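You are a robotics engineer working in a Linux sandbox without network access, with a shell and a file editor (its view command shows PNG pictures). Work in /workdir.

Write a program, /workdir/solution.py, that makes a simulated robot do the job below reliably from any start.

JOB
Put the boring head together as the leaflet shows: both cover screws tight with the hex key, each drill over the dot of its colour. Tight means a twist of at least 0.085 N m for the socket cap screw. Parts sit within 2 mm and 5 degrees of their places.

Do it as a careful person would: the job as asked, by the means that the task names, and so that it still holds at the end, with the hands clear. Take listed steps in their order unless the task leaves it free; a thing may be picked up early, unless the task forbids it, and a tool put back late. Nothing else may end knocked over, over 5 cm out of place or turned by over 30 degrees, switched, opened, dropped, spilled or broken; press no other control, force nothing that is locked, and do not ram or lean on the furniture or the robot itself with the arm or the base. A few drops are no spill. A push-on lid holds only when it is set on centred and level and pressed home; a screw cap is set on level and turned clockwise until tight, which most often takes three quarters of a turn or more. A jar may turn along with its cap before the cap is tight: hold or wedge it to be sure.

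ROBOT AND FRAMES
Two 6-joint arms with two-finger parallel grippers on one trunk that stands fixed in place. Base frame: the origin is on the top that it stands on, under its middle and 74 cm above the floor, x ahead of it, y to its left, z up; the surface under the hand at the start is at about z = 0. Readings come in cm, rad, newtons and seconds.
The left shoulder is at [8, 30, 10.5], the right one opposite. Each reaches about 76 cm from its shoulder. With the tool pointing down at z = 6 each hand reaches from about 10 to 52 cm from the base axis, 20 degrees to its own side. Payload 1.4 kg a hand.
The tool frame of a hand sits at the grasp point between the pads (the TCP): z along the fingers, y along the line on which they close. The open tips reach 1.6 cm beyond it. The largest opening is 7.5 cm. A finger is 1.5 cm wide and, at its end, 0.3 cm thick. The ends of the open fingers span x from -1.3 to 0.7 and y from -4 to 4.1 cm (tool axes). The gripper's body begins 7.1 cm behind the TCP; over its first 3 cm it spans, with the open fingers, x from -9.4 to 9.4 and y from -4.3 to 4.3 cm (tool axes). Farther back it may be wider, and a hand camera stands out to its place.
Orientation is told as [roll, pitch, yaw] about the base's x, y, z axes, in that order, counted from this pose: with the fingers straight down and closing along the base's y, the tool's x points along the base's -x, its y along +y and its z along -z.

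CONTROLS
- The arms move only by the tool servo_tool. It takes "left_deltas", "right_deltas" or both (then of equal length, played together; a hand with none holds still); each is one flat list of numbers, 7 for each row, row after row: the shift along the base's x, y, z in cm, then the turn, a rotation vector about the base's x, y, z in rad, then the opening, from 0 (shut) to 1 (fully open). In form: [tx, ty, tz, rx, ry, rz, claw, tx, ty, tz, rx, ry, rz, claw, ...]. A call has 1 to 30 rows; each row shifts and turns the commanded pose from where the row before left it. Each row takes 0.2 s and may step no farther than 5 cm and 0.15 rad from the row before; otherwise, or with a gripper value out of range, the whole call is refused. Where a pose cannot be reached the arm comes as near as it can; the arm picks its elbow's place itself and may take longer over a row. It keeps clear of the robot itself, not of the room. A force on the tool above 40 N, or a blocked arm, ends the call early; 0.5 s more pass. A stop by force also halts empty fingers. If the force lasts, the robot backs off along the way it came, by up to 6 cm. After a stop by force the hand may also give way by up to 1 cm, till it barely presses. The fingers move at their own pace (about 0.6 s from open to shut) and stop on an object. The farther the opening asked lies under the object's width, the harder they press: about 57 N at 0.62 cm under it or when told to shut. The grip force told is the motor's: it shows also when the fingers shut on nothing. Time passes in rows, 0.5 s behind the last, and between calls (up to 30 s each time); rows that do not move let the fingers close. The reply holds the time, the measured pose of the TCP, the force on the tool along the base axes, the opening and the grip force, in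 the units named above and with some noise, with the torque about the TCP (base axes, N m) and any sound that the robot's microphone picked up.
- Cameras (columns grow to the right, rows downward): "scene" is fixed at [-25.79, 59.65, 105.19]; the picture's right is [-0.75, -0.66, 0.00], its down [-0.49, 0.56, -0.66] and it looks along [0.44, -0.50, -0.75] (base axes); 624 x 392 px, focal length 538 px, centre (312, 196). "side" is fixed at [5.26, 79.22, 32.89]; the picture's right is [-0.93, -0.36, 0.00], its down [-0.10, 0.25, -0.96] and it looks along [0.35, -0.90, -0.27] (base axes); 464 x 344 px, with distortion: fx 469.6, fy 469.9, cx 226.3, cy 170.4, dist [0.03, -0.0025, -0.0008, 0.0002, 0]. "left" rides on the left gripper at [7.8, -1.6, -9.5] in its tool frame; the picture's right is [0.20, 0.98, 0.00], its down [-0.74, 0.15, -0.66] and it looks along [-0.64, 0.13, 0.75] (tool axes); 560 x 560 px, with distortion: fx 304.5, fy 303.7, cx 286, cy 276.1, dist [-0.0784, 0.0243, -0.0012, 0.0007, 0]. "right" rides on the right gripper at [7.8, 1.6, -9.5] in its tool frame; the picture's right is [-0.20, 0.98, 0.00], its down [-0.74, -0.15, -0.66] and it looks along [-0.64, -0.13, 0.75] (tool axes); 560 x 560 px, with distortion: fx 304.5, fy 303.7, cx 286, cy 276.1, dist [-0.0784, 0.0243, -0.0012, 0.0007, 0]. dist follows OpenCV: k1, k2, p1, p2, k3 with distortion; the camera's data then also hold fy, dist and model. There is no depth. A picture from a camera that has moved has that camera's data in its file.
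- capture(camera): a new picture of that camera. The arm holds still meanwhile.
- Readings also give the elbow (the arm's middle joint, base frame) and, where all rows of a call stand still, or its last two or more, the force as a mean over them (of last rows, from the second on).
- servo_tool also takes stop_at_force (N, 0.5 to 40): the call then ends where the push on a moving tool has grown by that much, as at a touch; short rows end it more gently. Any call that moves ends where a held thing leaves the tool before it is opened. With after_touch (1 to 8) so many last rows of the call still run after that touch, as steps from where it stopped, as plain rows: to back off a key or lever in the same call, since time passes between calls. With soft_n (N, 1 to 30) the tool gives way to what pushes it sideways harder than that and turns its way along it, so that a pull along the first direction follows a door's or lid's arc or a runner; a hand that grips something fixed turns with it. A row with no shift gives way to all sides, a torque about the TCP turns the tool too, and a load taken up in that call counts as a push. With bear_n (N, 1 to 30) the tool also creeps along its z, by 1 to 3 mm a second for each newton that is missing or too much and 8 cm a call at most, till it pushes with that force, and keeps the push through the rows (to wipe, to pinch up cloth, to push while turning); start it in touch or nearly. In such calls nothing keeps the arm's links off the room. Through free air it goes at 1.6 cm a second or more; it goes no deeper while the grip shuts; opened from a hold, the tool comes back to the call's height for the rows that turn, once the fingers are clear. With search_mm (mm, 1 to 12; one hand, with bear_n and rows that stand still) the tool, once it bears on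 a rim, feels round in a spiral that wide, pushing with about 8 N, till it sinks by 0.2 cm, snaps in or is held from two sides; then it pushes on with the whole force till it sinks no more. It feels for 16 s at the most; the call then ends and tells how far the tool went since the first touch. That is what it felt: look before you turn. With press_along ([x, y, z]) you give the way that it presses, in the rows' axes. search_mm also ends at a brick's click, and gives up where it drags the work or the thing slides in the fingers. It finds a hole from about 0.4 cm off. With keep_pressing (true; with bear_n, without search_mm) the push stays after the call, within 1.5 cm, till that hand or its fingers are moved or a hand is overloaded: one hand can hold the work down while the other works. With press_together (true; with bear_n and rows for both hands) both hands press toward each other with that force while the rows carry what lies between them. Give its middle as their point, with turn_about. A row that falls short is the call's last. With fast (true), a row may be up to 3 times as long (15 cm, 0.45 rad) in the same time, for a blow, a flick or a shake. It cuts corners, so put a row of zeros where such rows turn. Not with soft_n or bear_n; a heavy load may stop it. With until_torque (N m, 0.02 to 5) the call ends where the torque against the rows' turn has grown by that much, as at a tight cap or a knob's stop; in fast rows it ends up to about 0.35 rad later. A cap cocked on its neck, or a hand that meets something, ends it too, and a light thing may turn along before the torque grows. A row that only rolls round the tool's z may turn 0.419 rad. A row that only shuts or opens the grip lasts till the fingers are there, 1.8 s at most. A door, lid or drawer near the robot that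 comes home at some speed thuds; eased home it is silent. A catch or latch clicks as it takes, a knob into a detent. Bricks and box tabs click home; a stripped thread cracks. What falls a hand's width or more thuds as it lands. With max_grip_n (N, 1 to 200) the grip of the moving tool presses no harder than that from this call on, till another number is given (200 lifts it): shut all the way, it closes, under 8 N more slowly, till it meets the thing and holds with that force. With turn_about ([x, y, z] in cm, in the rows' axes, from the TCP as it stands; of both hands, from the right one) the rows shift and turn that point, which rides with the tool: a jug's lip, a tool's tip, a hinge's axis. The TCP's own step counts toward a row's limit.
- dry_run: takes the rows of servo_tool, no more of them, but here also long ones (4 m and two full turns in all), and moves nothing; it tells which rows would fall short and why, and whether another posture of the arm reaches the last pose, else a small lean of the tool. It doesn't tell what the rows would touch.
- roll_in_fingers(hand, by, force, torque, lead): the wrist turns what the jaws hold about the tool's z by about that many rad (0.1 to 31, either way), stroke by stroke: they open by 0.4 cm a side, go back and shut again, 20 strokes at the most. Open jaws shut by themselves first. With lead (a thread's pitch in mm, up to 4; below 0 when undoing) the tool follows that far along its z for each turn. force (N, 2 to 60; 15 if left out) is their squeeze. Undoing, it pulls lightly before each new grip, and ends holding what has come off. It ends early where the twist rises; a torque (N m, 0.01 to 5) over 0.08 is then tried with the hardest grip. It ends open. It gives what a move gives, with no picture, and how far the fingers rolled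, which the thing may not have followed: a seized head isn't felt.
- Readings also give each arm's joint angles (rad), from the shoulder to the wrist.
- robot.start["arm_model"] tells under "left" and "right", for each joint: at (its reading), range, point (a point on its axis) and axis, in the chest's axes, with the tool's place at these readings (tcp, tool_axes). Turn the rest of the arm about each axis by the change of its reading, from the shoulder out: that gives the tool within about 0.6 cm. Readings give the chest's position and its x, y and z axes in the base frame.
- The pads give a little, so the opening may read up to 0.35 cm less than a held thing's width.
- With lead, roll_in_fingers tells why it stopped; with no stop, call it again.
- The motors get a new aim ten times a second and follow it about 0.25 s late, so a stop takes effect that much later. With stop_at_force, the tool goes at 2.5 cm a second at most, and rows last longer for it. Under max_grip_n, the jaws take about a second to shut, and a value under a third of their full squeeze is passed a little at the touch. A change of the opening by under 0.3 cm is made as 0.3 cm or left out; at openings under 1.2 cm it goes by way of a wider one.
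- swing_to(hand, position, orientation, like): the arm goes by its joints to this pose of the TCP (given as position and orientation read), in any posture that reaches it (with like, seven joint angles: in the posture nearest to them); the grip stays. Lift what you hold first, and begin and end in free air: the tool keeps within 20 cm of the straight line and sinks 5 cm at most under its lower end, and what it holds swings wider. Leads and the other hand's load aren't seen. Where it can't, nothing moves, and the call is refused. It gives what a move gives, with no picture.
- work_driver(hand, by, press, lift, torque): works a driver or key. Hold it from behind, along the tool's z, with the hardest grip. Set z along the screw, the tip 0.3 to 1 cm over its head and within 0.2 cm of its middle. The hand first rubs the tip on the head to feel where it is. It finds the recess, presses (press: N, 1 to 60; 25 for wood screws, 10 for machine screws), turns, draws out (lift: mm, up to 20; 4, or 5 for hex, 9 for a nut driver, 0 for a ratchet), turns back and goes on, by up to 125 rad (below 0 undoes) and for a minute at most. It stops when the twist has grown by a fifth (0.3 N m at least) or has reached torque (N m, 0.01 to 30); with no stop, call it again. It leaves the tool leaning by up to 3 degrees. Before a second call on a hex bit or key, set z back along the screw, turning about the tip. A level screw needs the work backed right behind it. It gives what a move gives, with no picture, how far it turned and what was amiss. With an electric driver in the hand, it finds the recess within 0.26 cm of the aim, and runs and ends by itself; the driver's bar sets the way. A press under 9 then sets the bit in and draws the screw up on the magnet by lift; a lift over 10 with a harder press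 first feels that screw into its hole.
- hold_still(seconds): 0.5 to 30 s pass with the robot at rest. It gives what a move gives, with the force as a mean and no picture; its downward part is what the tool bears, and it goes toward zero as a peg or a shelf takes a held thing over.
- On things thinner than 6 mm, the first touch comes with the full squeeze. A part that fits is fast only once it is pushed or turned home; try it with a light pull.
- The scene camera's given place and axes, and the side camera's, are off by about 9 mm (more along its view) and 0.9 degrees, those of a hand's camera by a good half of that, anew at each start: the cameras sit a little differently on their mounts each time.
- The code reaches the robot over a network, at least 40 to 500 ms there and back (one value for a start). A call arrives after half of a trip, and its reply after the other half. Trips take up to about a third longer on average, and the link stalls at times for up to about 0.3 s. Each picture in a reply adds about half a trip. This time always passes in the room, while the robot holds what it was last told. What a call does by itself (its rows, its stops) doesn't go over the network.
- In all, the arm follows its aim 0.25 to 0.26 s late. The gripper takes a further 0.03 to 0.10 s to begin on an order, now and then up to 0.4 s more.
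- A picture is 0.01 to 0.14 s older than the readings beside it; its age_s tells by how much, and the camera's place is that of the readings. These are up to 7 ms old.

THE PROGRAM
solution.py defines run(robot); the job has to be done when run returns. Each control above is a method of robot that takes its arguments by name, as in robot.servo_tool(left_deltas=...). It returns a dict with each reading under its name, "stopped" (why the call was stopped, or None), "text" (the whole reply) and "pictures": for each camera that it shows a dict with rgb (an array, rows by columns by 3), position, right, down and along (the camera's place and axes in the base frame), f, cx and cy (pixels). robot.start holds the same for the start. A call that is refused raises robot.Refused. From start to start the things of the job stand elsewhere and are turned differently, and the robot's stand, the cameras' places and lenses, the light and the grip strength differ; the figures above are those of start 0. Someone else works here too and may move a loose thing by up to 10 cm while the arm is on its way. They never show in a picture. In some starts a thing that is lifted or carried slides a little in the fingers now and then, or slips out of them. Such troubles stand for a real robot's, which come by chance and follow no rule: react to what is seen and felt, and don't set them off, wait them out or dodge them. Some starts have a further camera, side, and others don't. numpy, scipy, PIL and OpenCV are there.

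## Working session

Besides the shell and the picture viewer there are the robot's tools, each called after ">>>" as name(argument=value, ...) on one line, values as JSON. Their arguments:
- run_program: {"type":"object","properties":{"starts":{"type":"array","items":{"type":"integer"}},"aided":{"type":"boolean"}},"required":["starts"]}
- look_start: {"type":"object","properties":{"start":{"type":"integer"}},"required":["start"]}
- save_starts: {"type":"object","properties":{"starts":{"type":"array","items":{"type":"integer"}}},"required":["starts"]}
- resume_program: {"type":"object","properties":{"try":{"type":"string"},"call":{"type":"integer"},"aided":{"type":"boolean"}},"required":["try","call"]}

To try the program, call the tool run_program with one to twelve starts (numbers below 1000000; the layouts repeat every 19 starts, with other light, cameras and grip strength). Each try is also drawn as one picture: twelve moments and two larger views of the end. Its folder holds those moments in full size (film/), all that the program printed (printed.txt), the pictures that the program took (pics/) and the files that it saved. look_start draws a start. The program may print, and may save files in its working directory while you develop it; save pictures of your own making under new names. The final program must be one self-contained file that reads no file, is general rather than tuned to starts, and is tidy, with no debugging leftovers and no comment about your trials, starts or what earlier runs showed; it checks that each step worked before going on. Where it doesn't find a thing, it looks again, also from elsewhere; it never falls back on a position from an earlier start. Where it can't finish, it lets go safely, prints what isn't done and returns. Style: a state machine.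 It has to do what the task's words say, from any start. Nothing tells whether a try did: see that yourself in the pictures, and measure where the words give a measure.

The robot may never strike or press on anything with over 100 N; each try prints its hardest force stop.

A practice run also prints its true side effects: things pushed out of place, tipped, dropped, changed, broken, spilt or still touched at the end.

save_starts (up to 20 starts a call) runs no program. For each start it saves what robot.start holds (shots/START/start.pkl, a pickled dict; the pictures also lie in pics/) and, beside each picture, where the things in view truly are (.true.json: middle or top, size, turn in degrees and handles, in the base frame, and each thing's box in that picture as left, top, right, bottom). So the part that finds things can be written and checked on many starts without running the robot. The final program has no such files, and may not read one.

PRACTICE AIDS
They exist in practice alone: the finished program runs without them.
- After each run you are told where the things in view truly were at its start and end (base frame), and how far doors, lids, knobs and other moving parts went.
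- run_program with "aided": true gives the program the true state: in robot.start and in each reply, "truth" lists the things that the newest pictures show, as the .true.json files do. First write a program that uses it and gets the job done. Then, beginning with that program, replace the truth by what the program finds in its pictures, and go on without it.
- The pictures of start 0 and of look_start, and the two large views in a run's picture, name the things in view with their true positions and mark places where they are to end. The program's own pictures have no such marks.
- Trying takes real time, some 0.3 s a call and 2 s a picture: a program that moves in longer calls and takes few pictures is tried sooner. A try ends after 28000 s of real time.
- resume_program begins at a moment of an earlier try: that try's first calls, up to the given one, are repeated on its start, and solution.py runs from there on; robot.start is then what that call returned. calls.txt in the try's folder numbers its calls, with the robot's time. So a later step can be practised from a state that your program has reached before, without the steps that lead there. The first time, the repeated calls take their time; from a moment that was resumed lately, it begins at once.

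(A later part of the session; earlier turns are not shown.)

```bash
cd /workdir; cat src/c_*.py
```

```text
# ---------------------------------------------------------------------------
# Vision: shapes of boxes and rods, fitted to the edges and colours of pictures
# ---------------------------------------------------------------------------

MAT, WOOD, GREEN, BRASS, RED, BLACK, STEEL, WHITE, HOLE, YELLOW, FINGER, BACKGROUND, DOT, UNKNOWN = range(14)

# Mean and spread of log(red / blue), log greenness and log brightness, with the mat's tint taken out.
COLOURS = {
    MAT: ((-0.52, 0.00, 0.0), (0.11, 0.05, 0.45)),
    WOOD: ((0.46, 0.00, 0.4), (0.17, 0.06, 0.60)),
    GREEN: ((0.03, 0.28, 0.0), (0.16, 0.09, 0.70)),
    BRASS: ((1.10, 0.30, -0.1), (0.42, 0.17, 0.70)),
    RED: ((1.10, -0.65, -0.4), (0.45, 0.25, 0.60)),
    BLACK: ((-0.15, 0.00, -1.3), (0.33, 0.08, 0.36)),
    STEEL: ((-0.03, 0.00, -0.1), (0.20, 0.06, 0.75)),
    WHITE: ((0.02, 0.00, 0.4), (0.14, 0.06, 0.50)),
    HOLE: ((0.10, 0.00, -1.0), (0.40, 0.12, 0.80)),
    YELLOW: ((1.60, 0.65, 0.2), (0.50, 0.22, 0.50)),
    FINGER: ((0.08, 0.00, -0.8), (0.16, 0.06, 0.42)),
}
QUARTER_TURN = np.array([[0.0, 1.0], [-1.0, 0.0]])
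BORDER = 30
FAR = 1e4
BACKDROP_SIZE = 50      # a solid larger than this is backdrop: its edges aren't used


class Picture:
    """A camera's picture without its distortion, with a likelihood map for each material."""

    def __init__(self, data, usual_tint=None):
        rows, cols = data["rgb"].shape[:2]
        self.f = float(data["f"])
        self.centre = np.array([data["cx"], data["cy"]], float) + BORDER
        given = np.array([[data["f"], 0, data["cx"]], [0, data.get("fy", data["f"]), data["cy"]], [0, 0, 1]], float)
        plain = np.array([[self.f, 0, self.centre[0]], [0, self.f, self.centre[1]], [0, 0, 1]])
        size = (cols + 2 * BORDER, rows + 2 * BORDER)
        mx, my = cv2.initUndistortRectifyMap(given, np.array(data.get("dist", np.zeros(5)), float), None, plain, size, cv2.CV_32FC1)
        self.rgb = cv2.remap(data["rgb"].astype(np.float32), mx - 0.5, my - 0.5, cv2.INTER_CUBIC, borderMode=cv2.BORDER_REPLICATE).clip(0, 255)
        # How far each pixel sees: nothing outside the frame, and no farther than the fingers where they are in the way.
        self.sight = np.where((mx > 2) & (my > 2) & (mx < cols - 2) & (my < rows - 2), FAR, 0).astype(np.float32)
        axes = np.array([data["right"], data["down"], data["along"]]).T
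        self.pose = shift_by(data["position"]) @ turn_by(rotvec(axes))
        self.trusted = False    # whether the pose is good enough to measure things by
        self.classify(usual_tint)

    def classify(self, usual_tint):
        """Takes the tint from the mat where enough of it shows, and rates every pixel for each material."""
        r, g, b = cv2.split(np.log(cv2.GaussianBlur(self.rgb, (0, 0), 0.7) + 12))
        colour = np.array([r - b, g - (r + b) / 2, (r + g + b) / 3])
        coarse = colour[:, ::4, ::4][:, self.sight[::4, ::4] > 0]
        mat = coarse[:, (coarse[0] < -0.3) & (abs(coarse[1]) < 0.15) & (coarse[2] > 4.0)]
        if mat.shape[1] > (20 if usual_tint is None else 300):
            self.tint = np.median(mat, 1) - COLOURS[MAT][0]
        else:
            self.tint = np.array([0, 0, 4.8]) if usual_tint is None else usual_tint
        self.likelihood = np.full((UNKNOWN + 1,) + r.shape, 0.5, np.float32)
        for material, (mean, spread) in COLOURS.items():
            off = 1 + sum(np.square((c - float(m)) / s) for c, m, s in zip(colour, mean + self.tint, spread)) / 8
            self.likelihood[material] = 1 / (off * off * off)
        self.likelihood[BACKGROUND] = np.square(np.square(1 - self.likelihood[FINGER]))
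        self.likelihood[DOT] = np.maximum(self.likelihood[RED], self.likelihood[BLACK])

    @property
    def eye(self):
        return self.pose[:3, 3]

    def project(self, points):
        local = apply(inv(self.pose), points)
        return local[..., :2] / np.maximum(local[..., 2:], 1e-3) * self.f + self.centre

    def rays(self, pixels):
        flat = (np.asarray(pixels, float) - self.centre) / self.f
        return unit(np.concatenate([flat, np.ones(flat.shape[:-1] + (1,))], -1)) @ self.pose[:3, :3].T

    def on_plane(self, pixels, height):
        rays = self.rays(pixels)
        return self.eye + rays * ((height - self.eye[2]) / np.minimum(rays[..., 2], -1e-3))[..., None]

    def index(self, pixels):
        rows, cols = self.sight.shape
        return np.rint(pixels[..., 1].clip(0, rows - 1)).astype(int), np.rint(pixels[..., 0].clip(0, cols - 1)).astype(int)

    def shows(self, pixels, distance):
        return self.sight[self.index(pixels)] > distance

    def rate(self, pixels, materials):
        return self.likelihood[(materials,) + self.index(pixels)]


def box(x, y, z, material):
    ranges = np.array([x, y, z], float)
    return False, shift(*ranges.mean(1)), np.diff(ranges)[:, 0] / 2, material


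def rod(radius, z0, z1, material):
    return True, shift(z=(z0 + z1) / 2), np.array([radius, radius, (z1 - z0) / 2]), material


def disc(radius, centre, material, facing=np.eye(4), layer=1):
    """A round mark or the mouth of a hole, lying on a face."""
    return True, shift(*centre) @ facing, np.array([radius, radius, 0.002 * layer]), material


def rounded_box(half, radius, material):
    """A box about the origin, with rods for its rounded edges."""
    solids, inner = [box(*[(0.3 * radius - h, h - 0.3 * radius) for h in half], material)], np.array(half) - radius
    for axis, facing in enumerate((ry(math.pi / 2), rx(math.pi / 2), np.eye(4))):
        for signs in ((0, 1, 1), (0, 1, -1), (0, -1, 1), (0, -1, -1)):
            solids.append((True, shift_by(inner * np.roll(signs, axis)) @ facing, np.array([radius, radius, inner[axis]]), material))
    return solids


class Shape:
    """Boxes and rods in one frame: casts rays at them and lists points along their edges."""

    def __init__(self, solids):
        self.solids = solids
        self.round = np.array([s[0] for s in solids])
        self.frames = np.array([s[1] for s in solids])
        self.sizes = np.array([s[2] for s in solids])
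        self.materials = np.array([s[3] for s in solids] + [UNKNOWN])

    def placed(self, T):
        return [(kind, T @ frame, size, material) for kind, frame, size, material in self.solids]

    def cast(self, origin, rays):
        """For each ray: the distance to the first solid, that solid (-1 for none) and its face."""
        R = self.frames[:, :3, :3]
        o = np.einsum("mi,mij->mj", origin - self.frames[:, :3, 3], R)[:, :, None].astype(np.float32)
        d = (R.transpose(0, 2, 1) @ rays.T).astype(np.float32)
        d[abs(d) < 1e-7] = 1e-7
        half = self.sizes[:, :, None].astype(np.float32) / abs(d)
        enter, leave = -o / d - half, -o / d + half
        k = self.round
        a = d[k, 0] ** 2 + d[k, 1] ** 2
        middle = -(o[k, 0] * d[k, 0] + o[k, 1] * d[k, 1]) / a
        chord = (self.sizes[k, :1] ** 2 - (o[k, 0] + middle * d[k, 0]) ** 2 - (o[k, 1] + middle * d[k, 1]) ** 2) / a
        chord = np.sign(chord) * np.sqrt(abs(chord))
        enter[k, 0] = enter[k, 1] = middle - chord
        leave[k, 0] = leave[k, 1] = middle + chord
        first = enter.max(1)
        first[(first > leave.min(1)) | (first < 0)] = FAR
        solid, each = first.argmin(0), np.arange(len(rays))
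        distance = first[solid, each]
        return distance, np.where(distance < FAR, solid, -1), enter[solid, :, each].argmax(1)

    def heights(self, places):
        """How high the solids reach over places, given by rows that begin with x and y."""
        eye = UP * FAR / 2
        rays = unit(np.c_[places[:, :2], np.zeros(len(places))] - eye)
        return (eye[2] + rays[:, 2] * self.cast(eye, rays)[0]).clip(0)

    def distance(self, points, limit):
        """How far points are from the nearest solid, up to a limit; below zero inside it."""
        flat = points.reshape(-1, 3)
        nearest = np.full(len(flat), float(limit))
        x, y, z = np.ascontiguousarray(flat.T)
        for is_round, frame, size, _ in self.solids:
            if size.min() < 0.02:
                continue
            centre, reach = frame[:3, 3], abs(frame[:3, :3]) @ size + limit
            near = np.flatnonzero(abs(y - centre[1]) < reach[1])
            near = near[(abs(x[near] - centre[0]) < reach[0]) & (abs(z[near] - centre[2]) < reach[2])]
            if len(near):
                local = abs((flat[near] - centre) @ frame[:3, :3])
                if is_round:
                    local = np.c_[np.hypot(local[:, 0], local[:, 1]), local[:, 2]]
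                beyond = local - size[-local.shape[1]:]
                nearest[near] = np.minimum(nearest[near], norm(np.maximum(beyond, 0)) + np.minimum(beyond.max(1), 0))
        return nearest.reshape(points.shape[:-1])

    @cached_property
    def fixed_edges(self):
        """Rows of a point on an edge, in units of its solid's size, the edge's tangent and the solid's number."""
        rows = []
        for k, (is_round, _, size, _) in enumerate(self.solids):
            if is_round:
                a = np.linspace(0, 2 * math.pi, int(np.clip(size[0] * 45, 16, 60)), endpoint=False)
                for end in (1, -1)[: 1 + (size[2] > 0.02)]:
                    rows.append(np.c_[np.cos(a), np.sin(a), a * 0 + end, -np.sin(a), np.cos(a), a * 0, a * 0 + k])
            elif size.max() < BACKDROP_SIZE:
                for axis in range(3):
                    count = int(min(size[axis] * 2 / 0.3, 90))
                    for u, v in ((1, 1), (1, -1), (-1, 1), (-1, -1)) * (count > 0):
                        row = np.zeros((count, 7))
                        row[:, axis] = (np.arange(count) + 0.5) * 2 / count - 1
                        row[:, (axis + 1) % 3], row[:, (axis + 2) % 3], row[:, 3 + axis], row[:, 6] = u, v, 1, k
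                        rows.append(row)
        return np.vstack(rows)

    @cached_property
    def outline(self):
        return self.place_rows(self.fixed_edges)[0]

    def place_rows(self, rows):
        k = rows[:, 6].astype(int)
        R = self.frames[k, :3, :3]
        return np.einsum("nij,nj->ni", R, rows[:, :3] * self.sizes[k]) + self.frames[k, :3, 3], np.einsum("nij,nj->ni", R, rows[:, 3:6])

    def edges(self, eye):
        """Points on the edges and on the rods' outlines as seen from eye, with their tangents."""
        rows = [self.fixed_edges]
        for k in np.flatnonzero(self.round & (self.sizes[:, 2] > 0.1)):
            x, y, _ = apply(inv(self.frames[k]), eye)
            if math.hypot(x, y) > self.sizes[k, 0]:
                count = max(2, int(self.sizes[k, 2] * 2 / 0.09))
                z = (np.arange(count) + 0.5) * 2 / count - 1
                for side in (-1, 1):
                    a = math.atan2(y, x) + side * math.acos(self.sizes[k, 0] / math.hypot(x, y))
                    rows.append(np.c_[z * 0 + math.cos(a), z * 0 + math.sin(a), z, z * 0, z * 0, z * 0 + 1, z * 0 + k])
        return self.place_rows(np.vstack(rows))

    @cached_property
    def skin(self):
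        """Points on the edges and along the sides of the rods."""
        return np.vstack([self.edges(eye)[0][::5] for eye in FAR * np.eye(3)[:2]])

    def visible_edges(self, picture, T, others):
        """The edge points that stand out clearly in a picture, their normals there and the materials on their two sides."""
        eye = picture.eye
        points, tangents = self.edges(apply(inv(T), eye))
        world = apply(T, points)
        pixels, depth = picture.project(world), norm(world - eye)
        along = picture.project(world + 0.01 * tangents @ T[:3, :3].T) - pixels
        keep = np.flatnonzero(picture.shows(pixels, depth) & (norm(along) > 0.02))
        scene = Shape(self.placed(T) + list(others))
        keep = keep[scene.cast(eye, unit(world[keep] - eye))[0] > depth[keep] - 0.04]
        across = unit(along[keep]) @ QUARTER_TURN
        probes = pixels[keep] + np.array([-2.2, -0.4, 0.4, 2.2])[:, None, None] * across
        distance, solid, face = (a.reshape(4, -1) for a in scene.cast(eye, picture.rays(probes.reshape(-1, 2))))
        material = np.where(picture.shows(probes, distance - 1), scene.materials[solid], FINGER)
        look = np.where(material == FINGER, -1, material * 3 + face * (material != YELLOW))
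        step = abs(distance[1] - distance[2]) > 0.05 * depth[keep]
        clear = ((look[1] != look[2]) | step) & (look[0] == look[1]) & (look[2] == look[3])
        clear &= (material[1] != UNKNOWN) | (material[2] != UNKNOWN)
        clear &= picture.shows(probes[0], depth[keep]) & picture.shows(probes[3], depth[keep])
        return points[keep[clear]], across[clear], material[1:3, clear]


class EdgeMatches:
    """The edge points of a shape that a picture should show, each with the picture's edges near it."""

    def __init__(self, picture, shape, T, others, reach):
        self.picture = picture
        self.points, self.across, self.sides = shape.visible_edges(picture, T, others)
        self.pixels = picture.project(apply(T, self.points))
        if len(self.points):
            self.search(reach)

    def search(self, reach):
        """Finds the steps in colour across each edge and rates them by the materials on their two sides."""
        picture = self.picture
        s = np.arange(-reach - 1.5, reach + 1.6, 0.5)
        line = self.pixels[:, None] + s[None, :, None] * self.across[:, None]
        along = self.across[:, None, ::-1] * [1, -1]
        profile = sum(cv2.remap(picture.rgb, (line + k * along).astype(np.float32), None, cv2.INTER_LINEAR) for k in (-1, 0, 1)) / 3
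        profile = cv2.GaussianBlur(profile, (5, 1), 0.9)
        slope = norm(profile[:, 2:] - profile[:, :-2])
        before, peak, after = slope[:, :-2], slope[:, 1:-1], slope[:, 2:]
        self.offsets = s[2:-2] + 0.25 * (after - before) / np.maximum(2 * peak - before - after, 1e-3)
        line, side = line[:, 2:-2], 2.0 * self.across[:, None]
        fits = picture.rate(line - side, self.sides[0][:, None]) * picture.rate(line + side, self.sides[1][:, None])
        strength = peak ** 2 / (peak ** 2 + 12.0 ** 2)
        self.weights = ((peak > before) & (peak >= after) & picture.shows(line, 0)) * strength * fits / (fits + 0.02)
        self.offsets[self.weights == 0] = 0

    def pull(self, T, sigma):
        """How far, in pixels, each point has to go to meet its edge, and how sure that is."""
        gone = ((self.picture.project(apply(T, self.points)) - self.pixels) * self.across).sum(1)
        gaps = self.offsets - gone[:, None]
        weights = self.weights * np.exp(-0.5 * (gaps / sigma) ** 2)
        total = weights.sum(1)
        return (weights * gaps).sum(1) / (total + 1e-9), total / (total + 0.15)

    def found(self, T):
        """How surely each point lies on an edge, allowing for a shape that is a little off from the real thing."""
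        slack = 0.025 * self.picture.f / norm(apply(T, self.points) - self.picture.eye)
        return self.pull(T, np.hypot(0.6, slack)[:, None])[1]

    def jacobian(self, T, pivot):
        camera = self.picture.pose
        world = apply(T, self.points)
        local = apply(inv(camera), world)
        g = np.c_[self.across, -(self.across * local[:, :2]).sum(1) / local[:, 2]] * (self.picture.f / local[:, 2:])
        g = g @ camera[:3, :3].T
        return np.c_[g, np.cross(world - pivot, g)]


@dataclass
class Fit:
    pose: np.ndarray
    covariance: np.ndarray      # of a twist about the fit's pivot
    amounts: np.ndarray         # how far it went from the first guess in each of its freedoms
    found: float                # how many of the expected edge points were found
    count: int                  # how many were expected

    @property
    def support(self):
        return self.found / max(self.count, 1)

    @property
    def strain(self):
        return norm(self.amounts)

    @property
    def is_good(self):
        return self.count >= 12 and self.support > 0.46 + 0.8 / math.sqrt(self.count)

    @property
    def is_bad(self):
        return self.count >= 30 and self.support < 0.44


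def fit_edges(shape, guess, freedom, pivot, picture, others=(), sigmas=(4.0, 2.0, 1.0)):
    """Moves a shape until its edges lie on those of a picture.

    The columns of freedom are the twists about pivot that it may make, each one standard deviation long.
    """
    x, T = np.zeros(freedom.shape[1]), guess
    for sigma in sigmas:
        matches = EdgeMatches(picture, shape, T, others, math.ceil(2.5 * sigma + 1))
        if not len(matches.points):
            return Fit(T, freedom @ freedom.T, x, 0.0, 0)
        for _ in range(6):
            gaps, sure = matches.pull(T, sigma)
            J = matches.jacobian(T, pivot + (freedom @ x)[:3]) @ freedom
            sure = sure / (sigma ** 2 * (0.5 + sure.sum() / 150))
            information = np.eye(len(x)) + J.T @ (J * sure[:, None])
            x = x + np.linalg.solve(information, J.T @ (gaps * sure) - x)
            T = twisted(guess, freedom @ x, pivot)
    return Fit(T, freedom @ inv(information) @ freedom.T, x, float(matches.found(T).sum()), len(matches.points))


def fit_colours(shape, guess, freedom, pivot, picture, others=()):
    """Rough search for the pose at which the faces of a shape lie on their colours in a picture."""
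    rows, cols = picture.sight.shape
    rays, eye = picture.rays(np.mgrid[-40:cols + 40:6, -40:rows + 40:6].reshape(2, -1).T), picture.eye
    scene = Shape(shape.placed(guess) + list(others))
    distance, solid, _ = scene.cast(eye, rays)
    keep = (solid < len(shape.solids)) & (scene.materials[solid] != UNKNOWN)
    points, materials = (eye + rays * distance[:, None])[keep], scene.materials[solid[keep]]
    if len(points) < 50:
        return guess
    random = np.random.default_rng(0)
    keep = random.random(len(points)) < np.where(materials <= WOOD, 600, 250) / np.bincount(materials)[materials]
    points, materials = points[keep], materials[keep]
    rating = np.where(picture.sight < FAR, np.float32(-0.15), np.minimum(np.log((picture.likelihood + 0.03) * 5), 0))
    for layer in rating:
        layer[:] = cv2.GaussianBlur(layer, (0, 0), 2.0)
    mean, spread = np.zeros(freedom.shape[1]), np.eye(freedom.shape[1])
    for _ in range(16):
        trials = random.multivariate_normal(mean, spread, 400)
        pixels = picture.project(apply(twisted(np.eye(4), trials @ freedom.T, pivot), points))
        scores = rating[(materials,) + picture.index(pixels)].sum(1) - 1.5 * (trials ** 2).sum(1)
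        best = trials[np.argsort(scores)[-50:]]
        spread = 0.85 * (best - mean).T @ (best - mean) / len(best) + 0.15 * spread
        mean = best.mean(0)
    return twisted(guess, freedom @ mean, pivot)
```

```bash
cd /workdir; cat src/d_*.py src/e_*.py
```

```text
# ---------------------------------------------------------------------------
# The kit, in its own frame: the origin is on the table under the middle of the housing as it is laid out
# ---------------------------------------------------------------------------

MAT_X, MAT_Y, MAT_TOP = (-16.0, 16.0), (-41.5, 38.4), 0.9
POCKET_FLOOR, BODY_TOP, COVER_THICKNESS = 3.14, 4.1, 0.8
BUSHINGS = [8.0 - 3.2 * k for k in range(6)]
SCREW_HOLES = [11.2, -11.2]
PIN_HOLE = -14.4
DOTS = np.array([(-2.9, y, 2.8) for y in BUSHINGS])
SPINDLE_RACK = [(x, y) for x in (-4.6, 2.0) for y in (18.6, 24.8, 31.0)]
DRILL_RACK = [(x, y) for x in (-3.0, 2.0) for y in (-23.0, -27.4, -31.8)]
SCREW_BLOCK = [(-10.0, 1.0), (-10.0, 5.5)]
PIN_BLOCK, KEY_BLOCK = (-10.0, -6.5), (10.5, -27.0)
COVER_STRIPS = shift(10.8, 0.0, 1.8)


def board_shape():
    """The table with the mat, and the racks and blocks that are fixed on it."""
    def block(at, half_x, half_y, top):
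        return box((at[0] - half_x, at[0] + half_x), (at[1] - half_y, at[1] + half_y), (MAT_TOP, top), WOOD)

    solids = [
        box((-50, 40), (-70, 70), (-4, 0), WOOD),
        box(MAT_X, MAT_Y, (0, MAT_TOP), WOOD), box(MAT_X, MAT_Y, (MAT_TOP, MAT_TOP + 0.01), MAT),
        block((-1.3, 24.8), 5.1, 8.0, 2.1), block((-0.5, -27.4), 3.8, 5.7, 2.5), block(KEY_BLOCK, 1.6, 1.6, 3.9),
        block(PIN_BLOCK, 1.3, 1.3, 2.3), block((-10.0, 3.25), 1.3, 3.55, 2.1), disc(0.45, (*PIN_BLOCK, 2.3), HOLE),
        block((10.8, 6.4), 3.3, 0.4, 1.8), block((10.8, -6.4), 3.3, 0.4, 1.8)]
    solids += [disc(0.53, (*at, 2.1), HOLE) for at in SPINDLE_RACK] + [disc(0.33, (*at, 2.1), HOLE) for at in SCREW_BLOCK]
    return Shape(solids)


def housing_shape():
    solids = [
        box((-3.76, 3.76), (-16.17, 13.13), (MAT_TOP, 1.4), GREEN), box((-1.58, 1.58), (-15.78, -12.6), (1.4, BODY_TOP), GREEN),
        box((-2.9, 2.9), (-12.6, 12.6), (1.4, POCKET_FLOOR), STEEL), box((-2.902, -2.9), (-10.03, 10.03), (1.87, 3.73), WHITE),
        disc(0.41, (0, PIN_HOLE, BODY_TOP), HOLE)]
    for side in (-1, 1):
        solids += [box(sorted((1.9 * side, 2.9 * side)), (-12.6, 12.6), (POCKET_FLOOR, BODY_TOP), STEEL),
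                   box((-1.9, 1.9), sorted((9.9 * side, 12.6 * side)), (POCKET_FLOOR, BODY_TOP), STEEL)]
    for y, dot in zip(BUSHINGS, DOTS):
        solids += [disc(0.75, (0, y, POCKET_FLOOR), BRASS), disc(0.48, (0, y, POCKET_FLOOR), HOLE, layer=2),
                   disc(0.69, dot, DOT, ry(math.pi / 2), layer=2)]
    return Shape(solids + [disc(0.29, (0, y, BODY_TOP), HOLE) for y in SCREW_HOLES])


def kit_shape(housing_pose):
    return Shape(BOARD.solids + HOUSING.placed(housing_pose))


BOARD, HOUSING = board_shape(), housing_shape()
LEAFLET = Shape([box((0, 0.4), (-24, 22), (0, 34), UNKNOWN)]).placed(shift(17.6) @ ry(0.45))
ROBOT_FEET = (Shape([rod(5.5, 0, 70, FINGER)]).solids
              + [solid for y in (-30, 30) for solid in Shape([rod(5.0, 0, 14, FINGER), box((-4, 4), (-10.5, 10.5), (0, 0.6), FINGER)]).placed(shift(6, y))])


LEANS = np.radians(np.arange(-105, 106, 7.5))


@dataclass(eq=False)
class Grip:
    """A way to take a part between the fingers."""
    height: float       # where along its axis they take it
    width: float        # its width there
    pads: tuple         # the points between the fingers, as x and z of the tool, that may meet this place
    turns: tuple = (np.eye(4),)     # how the part may be turned, with the fingers closing along y
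    leans: tuple = tuple(LEANS)     # how the tool may lean about that line
    spare: float = 1.2  # how much wider than the part the fingers open
    cost: float = 0.0

    @property
    def holds(self):
        """The poses that the part may have in the tool frame."""
        return np.array([shift(x, 0, z) @ DOWN @ ry(lean) @ turn @ shift(z=-self.height)
                         for lean in self.leans for x, z in self.pads for turn in self.turns])

    @property
    def opening(self):
        return min(self.width + self.spare, FULL_OPENING)


@dataclass(eq=False)
class Place:
    """A pose for a part, and how deep it then sits in a hole. A place in the housing counts from that."""
    offset: np.ndarray
    depth: float = 0.0
    housing: "Housing" = None

    @property
    def pose(self):
        return self.housing.pose @ self.offset if self.housing else self.offset

    def moved_to(self, pose):
        return replace(self, offset=self.offset @ inv(self.pose) @ pose)


@dataclass(eq=False)
class Kind:
    """A kind of part. Its frame has the origin at the middle of its foot and z up its axis, as it stands in its place."""
    name: str
    count: int
    shape: Shape
    colour: int         # the material by which it is spotted
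    seats: list         # where it belongs in the housing
    sockets: list       # where the racks hold it
    tilts: tuple        # the tilts of its axis at which it can rest on a flat top, the likeliest first
    stopover_tilts: tuple
    grips: list
    lift: float = 3.6   # how far straight up from a place the hand begins and ends
    is_round: bool = True

    def __post_init__(self):
        """Where there is little room, each grip can also be taken with the fingers barely open."""
        self.grips += [replace(grip, spare=0.5, cost=grip.cost + 2.5) for grip in self.grips]

    @cached_property
    def length(self):
        return float(self.shape.outline[:, 2].max())

    @property
    def middle(self):
        return UP * self.length / 2

    @cached_property
    def mark(self):
        """The middle of what shows its colour."""
        return self.shape.frames[self.shape.materials[:-1] == self.colour, :3, 3].mean(0)

    def resting(self, tilt, heading, place):
        """Its pose at rest on a top, with its middle over a place."""
        T = rz(heading) @ ry(tilt)
        middle = apply(T, self.middle)
        return shift(place[0] - middle[0], place[1] - middle[1], place[2] - apply(T, self.shape.outline)[:, 2].min()) @ T

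    def spins(self, T):
        """The pose T in each of the spins about its axis in which it looks the same and may be held."""
        if not self.is_round:
            return T @ rz(np.array([0, math.pi]))
        tilt = tilt_of(T)
        level = shift_by(T[:3, 3]) @ rz(heading_of(T)) @ ry(tilt)
        return level @ rz(np.arange(0, 2 * math.pi, math.pi / 12 if math.sin(tilt) < 0.3 else math.pi))

    def aligned(self, T, like):
        """The pose T, spun about its axis to come as near to the pose like as it can while it looks the same."""
        if self.is_round:
            return shift_by(T[:3, 3]) @ turn_onto(like[:3, 2], T[:3, 2]) @ shift_by(-like[:3, 3]) @ like
        return T if T[:3, 1] @ like[:3, 1] > 0 else T @ rz(math.pi)


def holes(spots, floor, top):
    return [Place(shift(*spot, floor), top - floor) for spot in spots]


def by_its_ends(length):
    """The grip for a part that lies along a wall."""
    turns = [rz(a) @ ry(math.pi / 2) for a in (math.pi / 2, -math.pi / 2)]
    return Grip(length / 2, length, ((0, 1.2), (0, 1.42)), turns, LEANS[8:21], spare=0.9, cost=3.0)


def drill_kind(name, colour):
    shape = Shape([rod(0.49, 0, 2.55, STEEL), rod(0.34, 2.55, 5.25, colour), rod(0.39, 5.25, 5.45, STEEL), rod(0.08, 5.45, 5.7, STEEL)])
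    return Kind(name, 3, shape, colour, DRILL_SEATS, holes(DRILL_RACK, 1.2, 2.5), tilts=(0, 1.6), stopover_tilts=(0, 1.6),
                grips=[Grip(4.4, 0.8, ((0, 0.3), (0, 1.15))), Grip(1.8, 0.98, ((0, 1.15),), cost=3.0), by_its_ends(5.7)])


DRILL_SEATS = holes([(0, y) for y in BUSHINGS], 5.3, 7.3)
TIGHT_SCREW_FOOT = 3.5
CROSSWISE = (rz(math.pi / 2),)
SCREW_PADS = ((0, 1.25), (0.3, 1.35), (-0.3, 1.35))
# Held by its handle, the key has its axis through the wrist's centre, so that the arm stays put while it turns the key.
HANDLE_GRIP = Grip(8.2, 1.35, ((-1.5, -2.5),), CROSSWISE, (0.2,), spare=2.0)

SHUT = Grip(0.0, 0.0, (), spare=0.0)

SPINDLE = Kind(
    "spindle", 6, Shape([rod(0.49, 0, 1.08, STEEL), rod(1.66, 1.08, 1.84, BRASS), rod(0.79, 1.84, 5.17, STEEL), disc(0.49, (0, 0, 5.17), HOLE)]),
    BRASS, holes([(0, y) for y in BUSHINGS[::-1]], 2.08, POCKET_FLOOR), holes(SPINDLE_RACK, 1.1, 2.1),
    tilts=(0, 0.78, 1.78), stopover_tilts=(0, 0.78, 1.78),
    grips=[Grip(3.9, 1.57, ((0, 0.3), (0, 0.9))), Grip(1.46, 3.3, ((0, 1.1),), cost=3.0), by_its_ends(5.17)])
COVER = Kind(
    "cover", 1, Shape([box((-2.72, 2.72), (-12.5, 12.5), (0, COVER_THICKNESS), STEEL)]
                      + [disc(0.81, (0, y, COVER_THICKNESS), HOLE) for y in BUSHINGS] + [disc(0.3, (0, y, COVER_THICKNESS), HOLE) for y in SCREW_HOLES]),
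    STEEL, [Place(shift(z=BODY_TOP), 3.15)], [Place(COVER_STRIPS)],
    tilts=(0,), stopover_tilts=(), grips=[Grip(0.45, 5.44, ((0, 1.25), (0.3, 1.25)), CROSSWISE, spare=2.0)], lift=4.0, is_round=False)
SCREW = Kind(
    "screw", 2, Shape([rod(0.275, 0.04, 1.4, BLACK), rod(0.47, 1.4, 1.97, BLACK)]),
    BLACK, holes([(0, y) for y in SCREW_HOLES[::-1]], 4.0, BODY_TOP + COVER_THICKNESS), holes(SCREW_BLOCK, 0.9, 2.1),
    tilts=(1.4, 0.7, math.pi), stopover_tilts=(1.4,),
    grips=[Grip(1.7, 1.0, SCREW_PADS), Grip(0.65, 0.55, ((0, 1.3), (0, 1.42)), leans=LEANS[2::3], cost=3.0), by_its_ends(2.0)])
KEY = Kind(
    "key", 1, Shape([rod(0.28, 0, 7.4, STEEL)] + Shape(rounded_box((0.8, 3.6, 0.8), 0.3, YELLOW)).placed(shift(z=8.2))),
    YELLOW, [], holes([KEY_BLOCK], 1.1, 3.9) + holes(SCREW_BLOCK, 0.9, 2.1),
    tilts=(1.5,), stopover_tilts=(), grips=[HANDLE_GRIP, Grip(5.5, 0.55, ((0, 1.1),), cost=3.0)], lift=5.8, is_round=False)
RED_DRILL, BLACK_DRILL = drill_kind("red drill", RED), drill_kind("black drill", BLACK)
PIN = Kind(
    "index pin", 1, Shape([rod(0.375, 0, 1.83, BRASS), rod(0.68, 1.83, 3.45, BRASS), rod(0.22, 3.45, 4.9, BRASS)]),
    BRASS, holes([(0, PIN_HOLE)], 2.27, BODY_TOP), holes([PIN_BLOCK], 0.9, 2.3),
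    tilts=(0, 1.42, 1.85), stopover_tilts=(0, 1.42),
    grips=[Grip(2.75, 1.36, ((0, 0.9), (0, 1.1))), Grip(4.3, 0.5, ((0, 1.1),), cost=2.0), by_its_ends(4.9)])
KINDS = (SPINDLE, COVER, SCREW, KEY, RED_DRILL, BLACK_DRILL, PIN)


class Housing:
    """The body of the head. It stands loose on the mat, and its seats go with it when it slides."""

    def __init__(self):
        self.pose = np.eye(4)
        own = {seat: replace(seat, housing=self) for kind in KINDS for seat in kind.seats}
        self.seats = {kind: [own[seat] for seat in kind.seats] for kind in KINDS}

    @property
    def solids(self):
        return HOUSING.placed(self.pose)

    def slides(self, pivot):
        """The twists about a pivot by which a push may slide it, as columns."""
        return np.array([(0.3, 0, 0, 0, 0, 0), (0, 0.3, 0, 0, 0, 0), 0.02 * np.r_[np.cross(UP, pivot - self.pose[:3, 3]), UP]]).T


@dataclass(eq=False)
class Part:
    kind: Kind
    pose: np.ndarray
    seen_from: float = math.inf     # the distance from which its pose was measured
    seat: Place = None      # where it sits in the housing, once it does
    doubts: int = 0         # how many pictures in a row have not shown it there
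    tight: bool = False

    @property
    def solids(self):
        return self.kind.shape.placed(self.pose)

    @property
    def middle(self):
        return apply(self.pose, self.kind.middle)

    def update(self, pose, seen_from, housing):
        """Takes over a measured pose, and notes whether that is one of its seats."""
        self.pose, self.seen_from, self.doubts, self.seat = pose, seen_from, 0, None
        for seat in housing.seats[self.kind]:
            gaps = apply(pose, self.kind.shape.outline) - apply(self.kind.aligned(seat.pose, pose), self.kind.shape.outline)
            if seen_from < 30 and norm(gaps[:, :2]).mean() < 0.2 and -0.7 < gaps[:, 2].max() < 0.16:
                self.seat = seat


# ---------------------------------------------------------------------------
# The gripper, in the tool frame; a finger's y counts outward from its inner face
# ---------------------------------------------------------------------------

FULL_OPENING = 7.5
# Cross-sections of a finger from its tip to its root: z, x of its front and back edges, x of its ridge, and its thickness there.
FINGER_SECTIONS = ((1.6, 0.55, -0.48, 0.6, 0.26), (0.2, 0.7, -1.75, 0.6, 0.5), (-1.96, 0.95, -3.7, 0.6, 1.1),
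                   (-3.6, 1.15, -6.0, 0.6, 1.85), (-5.3, 1.3, -10.5, 0.6, 3.0))
FINGER_OUTLINE = np.array([(-3.7, 0.13, -1.96), (-1.75, 0, 0.2), (-0.48, 0, 1.58), (0.53, 0.01, 1.6),
                           (0.61, 0.26, 1.6), (0.61, 0.75, -1.13), (0.61, 1.6, -3.18)])
FINGER_OUTLINE_POINTS = (20, 20, 10, 4, 30, 30)
FINGER_CORNERS = np.array([[(front, 0, z), (ridge, thick, z), (back, 0.15 + thick * 0.25, z), (back, 0, z)]
                           for z, front, back, ridge, thick in FINGER_SECTIONS])
WRIST_BALLS = np.array([(3.5, 0, 0, 4.0), (7.0, 0, 0, 4.0), (0, 0, 7.4, 5.0), (0, 0, 0, 4.5)])


def both_fingers(points, width):
    points = points + (0, width / 2, 0)
    return np.array([points, points * (1, -1, 1)])


def finger_skin():
    """Points on a finger's surface, closer together toward its tip, each with the berth that it should be given."""
    rows = []
    for lower, upper, spacing in zip(FINGER_CORNERS, FINGER_CORNERS[1:], (0.45, 0.7, 1.0, 1.3)):
        for ring in np.linspace(lower, upper, math.ceil((lower[0, 2] - upper[0, 2]) / spacing), endpoint=False):
            for a, b in zip(ring, np.roll(ring, -1, 0)):
                rows.extend(np.linspace(a, b, math.ceil(norm(b - a) / spacing), endpoint=False))
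    points = np.array(rows)
    return points, np.interp(-points[:, 2], (-1.6, 0, 5), (0, 0.08, 0.5))


FINGER_SKIN, FINGER_BERTH = finger_skin()


def gripper_balls(width, mount):
    """Balls, as rows of x, y, z and radius, that cover the fingers, the gripper's body and its camera."""
    fingers = np.c_[both_fingers(FINGER_SKIN, width).reshape(-1, 3), np.tile(FINGER_BERTH, 2)]
    rail = [(x, y, -6.6, 1.7) for x in np.linspace(-10, 0.3, 6) for y in np.linspace(-1, 1, 6) * max(4.3, width / 2 + 2)]
    motor = [(-4.4, 0, z, 3.8) for z in (-10, -13)]
    camera = [(*point, 2.1) for point in np.linspace((0, 0, -9.5), mount[:3, 3] + (0.7, 0, -0.8), 5)]
    return np.vstack([fingers, rail, motor, camera])


def hide_behind_gripper(picture, width):
    """Shortens the sight of a picture, whose pose is in the tool frame, where the gripper is in the way."""
    rows, cols = picture.sight.shape
    rays = picture.rays(np.moveaxis(np.mgrid[0.5:rows:2, 0.5:cols:2][::-1], 0, -1)).astype(np.float32)
    sight = np.full(rays.shape[:2], FAR, np.float32)
    pieces = [both_fingers(FINGER_CORNERS[k:k + 2].reshape(-1, 3), width) for k in range(len(FINGER_CORNERS) - 1)]
    body = np.array([(x, y, z) for x in (-11, 1.4) for y in (-8, 8) for z in (-8, -5.0)])
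    for corners in [finger for pair in pieces for finger in pair] + [body]:
        pixels = picture.project(corners) / 2
        (u0, v0), (u1, v1) = pixels.min(0).clip(0).astype(int), pixels.max(0).clip(0, FAR).astype(int) + 2
        planes = ConvexHull(corners).equations
        toward = rays[v0:v1, u0:u1] @ planes[:, :3].T + 1e-9
        meets = -(planes[:, :3] @ picture.eye + planes[:, 3]) / toward
        enter, leave = np.where(toward < 0, meets, 0).max(-1), np.where(toward > 0, meets, FAR).min(-1)
        sight[v0:v1, u0:u1] = np.minimum(sight[v0:v1, u0:u1], np.where(enter < leave, enter, FAR))
    sight = cv2.resize(cv2.erode(sight, np.ones((3, 3))), (cols, rows), interpolation=cv2.INTER_NEAREST)
    picture.sight = np.minimum(picture.sight, sight)


class FingerOutline:
    """The edges of the two fingers that the hand's own camera sees against the background."""

    def __init__(self, width):
        steps = np.concatenate([k + (np.arange(n) + 0.5) / n for k, n in enumerate(FINGER_OUTLINE_POINTS)])
        k = steps.astype(int)
        tangents = FINGER_OUTLINE[k + 1] - FINGER_OUTLINE[k]
        self.points = both_fingers(FINGER_OUTLINE[k] + tangents * (steps - k)[:, None], width).reshape(-1, 3)
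        self.tangents = np.vstack([tangents, tangents * (-1, 1, -1)])

    def visible_edges(self, picture, T, others):
        world = apply(T, self.points)
        along = picture.project(world + 0.01 * self.tangents @ T[:3, :3].T) - picture.project(world)
        return self.points, unit(along) @ QUARTER_TURN, np.array([[BACKGROUND], [FINGER]]).repeat(len(world), 1)


# ---------------------------------------------------------------------------
# A hand: its readings, its moves and its camera
# ---------------------------------------------------------------------------

ROWS_PER_CALL = 30


class Trouble(Exception):
    """A step did not go as it should."""


class Hand:
    def __init__(self, robot, name, kit_in_base):
        self.robot, self.name = robot, name
        self.joints, self.ways = None, np.zeros(6)
        self.note(robot.start)
        self.aim = self.joints      # where the arm comes to rest on average, for what it has been told so far
        self.claw = min(self.width / FULL_OPENING, 1.0)
        self.held, self.grip = None, None       # the part between the fingers, with its pose in the tool frame, and how they hold it
        picture = Picture(robot.start["pictures"][name])
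        self.tint, self.mount_freedom, self.mount_fits = picture.tint, spreads(0.4, 0.007), 0
        picture.pose = inv(self.reading) @ picture.pose
        self.calibration = Calibration(inv(kit_in_base) @ SHOULDERS[name], picture.pose)
        self.find_fingers(picture)

    def note(self, reply):
        self.reply = reply
        roll, pitch, yaw = reply[self.name + "_orientation"]
        self.reading = shift_by(reply[self.name + "_position"]) @ rz(yaw) @ ry(pitch) @ rx(roll) @ DOWN
        joints = inverse(inv(SHOULDERS[self.name]) @ self.reading)
        if self.joints is not None:
            self.ways = np.clip(self.ways + (joints - self.joints) / 0.004, -1, 1)
        self.joints = joints
        self.width = reply[self.name + "_gripper_width"]

    @property
    def pose(self):
        return self.calibration.tool(self.joints, self.ways)

    @property
    def is_calibrated(self):
        return len(self.calibration.sights) >= 3

    @property
    def has_lost_hold(self):
        return self.held is not None and self.width < self.grip.width / 2

    def send(self, steps, **options):
        rows = np.c_[steps, np.full(len(steps), self.claw)]
        self.note(self.robot.servo_tool(**{self.name + "_deltas": rows.ravel().tolist()}, **options))
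        if self.reply["stopped"]:
            self.aim = self.joints
        if self.has_lost_hold:
            raise Trouble(f"the {self.held.kind.name} slipped out of the {self.name} hand")
        return self.reply["stopped"]

    def drive(self, path, step=3.5, turn=0.12, touching=False, **options):
        """Moves through a dense path of joint angles. Tells why it stopped, if it did.

        Each move ends a little off by chance, so a short one only counts in part toward where the arm is aimed.
        """
        path = np.vstack([self.aim, path])
        poses = forward(path)
        steps = difference(poses[1:], poses[:-1])
        progress = np.r_[0, np.cumsum(np.maximum(norm(steps[:, :3]) / step, norm(steps[:, 3:]) / turn) + 1e-9)]
        marks = np.linspace(0, progress[-1], math.ceil(progress[-1]) + 1)
        poses = forward(np.array([np.interp(marks, progress, column) for column in path.T]).T)
        steps = difference(poses[1:], poses[:-1])
        for first in range(0, len(steps), ROWS_PER_CALL):
            if self.send(steps[first:first + ROWS_PER_CALL], **options):
                return self.reply["stopped"]
        trust = 0 if touching else np.interp(abs(path[-1] - path[0]).max(), (0.02, 0.5), (0.35, 1))
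        self.aim = path[-1] + trust * (self.joints - path[-1])
        return None

    def joints_for(self, T):
        """The joint angles for a tool pose, which leans outward, about the foot of a held part, if the arm can't reach it otherwise."""
        outward = apply(rz(self.calibration.joints(T)[0]), (0, -1, 0))
        pivot = (T @ self.held.pose if self.held else T)[:3, 3]
        options = self.calibration.joints(twisted(T, np.linspace(0, 0.3, 31)[:, None] * np.r_[0, 0, 0, outward], pivot), self.ways)
        margins = np.minimum(joint_margin(options), 0.03)
        if margins.max() < -0.02:
            raise Trouble(f"the {self.name} arm is at the end of its reach")
        return options[np.argmax(margins - np.linspace(0, 0.03, 31))]

    def slide(self, target, step=2.0, **options):
        """Moves the tool along a straight line."""
        start = self.calibration.tool(self.aim, self.ways)
        poses = twisted(start, np.linspace(0, 1, 9)[1:, None] * difference(target, start), start[:3, 3])
        return self.drive([self.joints_for(T) for T in poses], step, **options)

    def move_to(self, target, **options):
        if self.slide(target, **options):
            raise Trouble(f"the {self.name} hand was stopped")

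    def settle(self, target, tolerance, tries=4):
        """Corrects the tool's pose until the TCP, or the foot of the held part, is where the target puts it."""
        target, point = self.calibration.tool(self.joints_for(target), self.ways), self.held.pose if self.held else np.eye(4)
        for _ in range(tries):
            gap = difference(target @ point, self.pose @ point)
            if norm(gap[:3] * (1, 1, 0.6)) < tolerance and norm(gap[3:]) < 0.02:
                return
            self.move_to(target)

    def rise(self, height):
        self.move_to(shift(z=height) @ self.pose)

    def open_to(self, width):
        self.claw = min(width / FULL_OPENING, 1.0)
        self.send(np.zeros((1, 6)))

    def balls(self, width=None):
        """Balls that cover the hand and what it holds, in the tool frame."""
        balls = gripper_balls(self.width if width is None else width, self.calibration.mount)
        if self.held and width is None:
            points = apply(self.held.pose, self.held.kind.shape.outline[::3])
            balls = np.vstack([balls, np.c_[points, np.zeros(len(points))]])
        return balls

    def find_fingers(self, picture):
        """Refines the camera's place on the hand from the outline of the fingers."""
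        sigmas = (16, 8, 4, 2, 1) if self.mount_fits == 0 else (2, 1)
        fit = fit_edges(FingerOutline(self.width), np.eye(4), self.mount_freedom, picture.eye, picture, sigmas=sigmas)
        if fit.support > 0.6:
            picture.pose = self.calibration.mount = inv(fit.pose) @ picture.pose
            self.mount_freedom = np.linalg.cholesky(fit.covariance + spreads(0.003, 0.0002) ** 2)
            self.mount_fits += 1

    def capture(self):
        """A new picture, with its pose in the tool frame."""
        picture = Picture(self.robot.capture(camera=self.name)["pictures"][self.name], self.tint)
        self.tint, picture.pose = picture.tint, self.calibration.mount
        if self.mount_fits < 6 and not self.held:
            self.find_fingers(picture)
        hide_behind_gripper(picture, self.width)
        return picture
```

```bash
cd /workdir; cat src/f_*.py
```

```text
# ---------------------------------------------------------------------------
# Planning: ways through the room, and grasps that serve at both ends of a carry
# ---------------------------------------------------------------------------

BERTH = 2.0             # kept from everything on the way, where the two ends allow it
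JOINT_RESERVE = 0.07
CARRY_COST = 2.5


def clearance(room, hand, joints, balls, limit=BERTH):
    """How far, up to a limit, the hand and its wrist stay from everything in the room, for rows of joint angles."""
    tools, small = hand.calibration.tool(joints), balls[:, 3] < 1
    large = np.concatenate([apply(tools, balls[~small, :3]), apply(hand.calibration.wrist(joints), WRIST_BALLS[:, :3])], -2)
    radii = np.r_[balls[~small, 3], WRIST_BALLS[:, 3]]
    return np.minimum((room.distance(apply(tools, balls[small, :3]), limit + 0.5) - balls[small, 3]).min(-1),
                      (room.distance(large, limit + radii.max()) - radii).min(-1))


def sweep(joints):
    """How far the hand has gone at each point of a path of joint angles."""
    corners = apply(forward(joints), [(0, 0, 2), (8, 0, -10), (-9, 0, -6)])
    return np.r_[0, np.cumsum(norm(np.diff(corners, axis=0)).max(1))]


def densify(corners, spacing=0.8):
    legs = [np.linspace(a, b, math.ceil(sweep(np.linspace(a, b, 5))[-1] / spacing) + 1)[1:] for a, b in zip(corners, corners[1:])]
    return np.vstack([corners[0]] + legs)


def raised(joints, height):
    """Joint angles with the tool higher up, leaning outward as far as the arm needs for it."""
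    T = shift(z=height) @ forward(joints)
    outward = apply(rz(joints[0]), (0, -1, 0))
    options = inverse(twisted(T, np.linspace(0, 0.6, 13)[:, None] * np.r_[0, 0, 0, outward], T[:3, 3]))
    good = np.flatnonzero(joint_margin(options) > min(JOINT_RESERVE, joint_margin(joints) - 1e-6))
    return options[good[0]] if len(good) else joints - (0, height / 45, 0, 0, 0, 0)


def find_route(room, hand, goal):
    """A path of joint angles from where the hand is to a goal, as short as a good berth allows."""
    start, balls = hand.aim, hand.balls()
    ends = clearance(room, hand, np.array([start, goal]), balls)
    heights = (0, 2, 4, 7, 11)
    options = [[start, raised(start, a), raised(goal, b), goal] for a in heights for b in heights]
    options += [[start, raised(start, a), raised((start + goal) / 2, b), raised(goal, a), goal] for a in heights[1:] for b in (8, 14, 20)]
    random = np.random.default_rng(0)
    for _ in range(60):
        via = raised((start + goal) / 2, 8) + random.normal(0, 0.3, 6)
        options.append([start, raised(start, random.choice(heights)), via.clip(JOINTS_LOW + 0.1, JOINTS_HIGH - 0.1),
                        raised(goal, random.choice(heights)), goal])
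    best, best_cost = None, math.inf
    for k, corners in enumerate(options):
        if best is not None and k >= len(options) - 60 and best_cost < 1.5 * sweep(best)[-1]:
            break
        if sweep(np.array(corners))[-1] > best_cost:
            continue
        path = densify(corners)
        gone = sweep(path)
        if gone[-1] < best_cost:
            clear = clearance(room, hand, path, balls)
            wanted = np.minimum(BERTH, np.minimum(ends[0] + 0.35 * gone, ends[1] + 0.35 * (gone[-1] - gone)))
            cost = gone[-1] + 25 * np.maximum(wanted - clear, 0).sum()
            if cost < best_cost and (clear > np.minimum(wanted - 0.25, wanted / 2)).all():
                best, best_cost = path, cost
    if best is None:
        raise Trouble(f"the {hand.name} hand finds no clear way")
    return best


@dataclass(eq=False)
class Grasp:
    """A hand with a grip, and the poses in the tool frame that a part may have in it."""
    hand: Hand
    grip: Grip
    holds: np.ndarray

    def costs(self, room, kind, poses, least=0.02):
        """The cost of taking or leaving a part with each hold at each pose; infinite where the arm can't or the hand would touch."""
        hand, tools = self.hand, poses @ inv(self.holds)[:, None]
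        joints = hand.calibration.joints(shift(z=np.linspace(0, 3.2, 3))[:, None, None] @ tools)
        margin = (joint_margin(joints) + np.linspace(0, 0.06, 3)[:, None, None]).min(0)     # higher up, the tool may lean
        balls = hand.balls(self.grip.opening)
        lowest = (apply(tools, balls[::5, :3])[..., 2] - balls[::5, 3]).min(-1)
        good = (margin > 0.03 + least / 3) & (tools[..., 2, 2] < -0.3) & (lowest > least)
        costs = np.full(margin.shape, np.inf)
        if good.any():
            joints, room = joints[:, good], Shape(room.solids + kind.shape.placed(poses[0]))
            clear = clearance(room, hand, joints[0], balls, 0.6)
            clear[clear > least] = np.minimum(clear[clear > least], clearance(room, hand, joints[1:, clear > least], balls, 0.6).min(0))
            cost = (np.interp(margin[good], (0.0, 0.1, 0.3), (4, 1, 0)) + 3 * np.maximum(0.5 - clear, 0) + angle(tools[good][:, :3, 2], -UP) ** 2
                    + 0.3 * joints[0, :, 4] ** 2 + 0.1 * joints[0, :, 5] ** 2)
            costs[good] = np.where(clear > least, cost, np.inf)
        return costs


@dataclass(eq=False)
class Station:
    """The poses that a part may have at a place, and a function from a grasp to its costs there by hold and pose."""
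    place: Place
    poses: np.ndarray
    costs: Callable


@dataclass(eq=False)
class Carry:
    """A hand takes a part at one pose and leaves it at a place, with the part's pose in the tool frame in between."""
    hand: Hand = None
    grip: Grip = None
    hold: np.ndarray = None
    take: np.ndarray = None
    put: Place = None
    cost: float = math.inf


def cost_of(chain):
    return sum(carry.cost for carry in chain)


class Planner:
    """Plans the carries of a part, which lies on the bench or is in a hand. With whim, it tries other holds than the best."""

    def __init__(self, room, hands, part, stopovers, whim=0.0):
        self.room, self.kind, self.whim = room, part.kind, whim
        self.grasps = [Grasp(hand, grip, grip.holds) for grip in part.kind.grips for hand in hands]
        self.stopovers = [self.station(place) for place in stopovers]
        self.start = self.station(Place(part.pose))
        for hand in hands:
            if hand.held is part:
                self.grasps.append(Grasp(hand, hand.grip, part.pose[None]))
                self.start = Station(None, np.eye(4)[None], lambda grasp: np.array([[0 if grasp is self.grasps[-1] else np.inf]]))

    def station(self, place):
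        poses = self.kind.spins(place.pose)

        def costs(grasp):
            plain = grasp.costs(self.room, self.kind, poses)
            return plain + self.whim * np.random.default_rng(round(100 * self.whim)).random(plain.shape)

        return Station(place, poses, cache(costs))

    def carry(self, start, end):
        best = Carry()
        for grasp in self.grasps:
            if grasp.grip.cost + CARRY_COST < best.cost and np.isfinite(start.costs(grasp)).any():
                first, second = start.costs(grasp), end.costs(grasp)
                totals = first.min(1) + second.min(1) + grasp.grip.cost + CARRY_COST
                k = totals.argmin()
                if totals[k] < best.cost:
                    best = Carry(grasp.hand, grasp.grip, grasp.holds[k], start.poses[first[k].argmin()],
                                 end.place.moved_to(end.poses[second[k].argmin()]), totals[k])
        return best

    def to(self, goal):
        """The cheapest chain of carries to a station, by way of one or two stopovers if that is better."""
        best = [self.carry(self.start, goal)]
        if cost_of(best) > 2 * CARRY_COST + 1:
            inward = [(stop, self.carry(self.start, stop)) for stop in self.stopovers]
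            inward = [(stop, carry) for stop, carry in inward if carry.cost < math.inf]
            best = min([best] + [[carry, self.carry(stop, goal)] for stop, carry in inward], key=cost_of)
            if inward and cost_of(best) > 3 * CARRY_COST + 6:
                outward = [(stop, self.carry(stop, goal)) for stop in self.stopovers]
                best = min([best] + [[first, self.carry(a, b), last] for a, first in inward for b, last in outward if last.cost < math.inf],
                           key=cost_of)
        return best

    def aside(self):
        """The cheapest carry to any stopover."""
        return [min([Carry()] + [self.carry(self.start, stop) for stop in self.stopovers], key=lambda carry: carry.cost)]


@dataclass(eq=False)
class Push:
    """A hand with shut fingers goes down to a pose beside a part and moves on from there along a level way."""
    hand: Hand = None
    start: np.ndarray = None
    way: np.ndarray = None
    cost: float = math.inf


def plan_push(room, hands, part, whim):
    """The push that takes a part, which no grip can get at, to where there is most room around it."""
    things, random = Shape([solid for solid in room.solids if solid[2].max() < 30]), np.random.default_rng(round(100 * whim))
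    skin, lengths, best = apply(part.pose, part.kind.shape.skin), np.arange(0, 5.1, 0.5), Push()
    low, high = skin[:, 2].min(), min(skin[:, 2].max(), skin[:, 2].min() + 2.5)
    turns = (rz(np.arange(0, 2 * math.pi, math.pi / 4))[:, None] @ ry(np.array([-0.45, 0, 0.45]))).reshape(-1, 4, 4) @ DOWN @ shift(z=-1.6)
    for along in rz(np.arange(0, 2 * math.pi, math.pi / 8)):
        ways = lengths[:, None] * along[:3, 0]
        gaps = things.distance(skin + ways[:, None], 2.5).min(1)
        gains = gaps - 0.05 * lengths - 0.1 * abs(part.middle[0] + ways[:, 0] + 4)
        gains[(lengths < 1.5) | (np.minimum.accumulate(gaps) < min(gaps[0], 0) - 0.1)] = -np.inf
        way, cost = ways[gains.argmax()], whim * random.random() - 3 * gains.max()
        if cost < best.cost:
            local = (skin - part.middle) @ along[:3, :3]
            behind = part.middle + along[:3, 0] * (local[abs(local[:, 1]) < 0.8, 0].min() - 0.9)
            tools = (shift(*behind[:2], low + (high - low) * np.array([0.2, 0.4, 0.7]))[:, None] @ turns).reshape(-1, 4, 4)
            for hand in hands:
                grasp = Grasp(hand, SHUT, inv(tools) @ part.pose)
                costs = cost + sum(grasp.costs(room, part.kind, shift_by(share * way)[None] @ part.pose)[:, 0] for share in (0, 0.5, 1)) / 3
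                costs += tools[:, 2, 3] - tools[:, 2, 3].min()
                if costs.min() < best.cost:
                    best = Push(hand, tools[costs.argmin()], way + 0.5 * along[:3, 0], costs.min())
    return best
```

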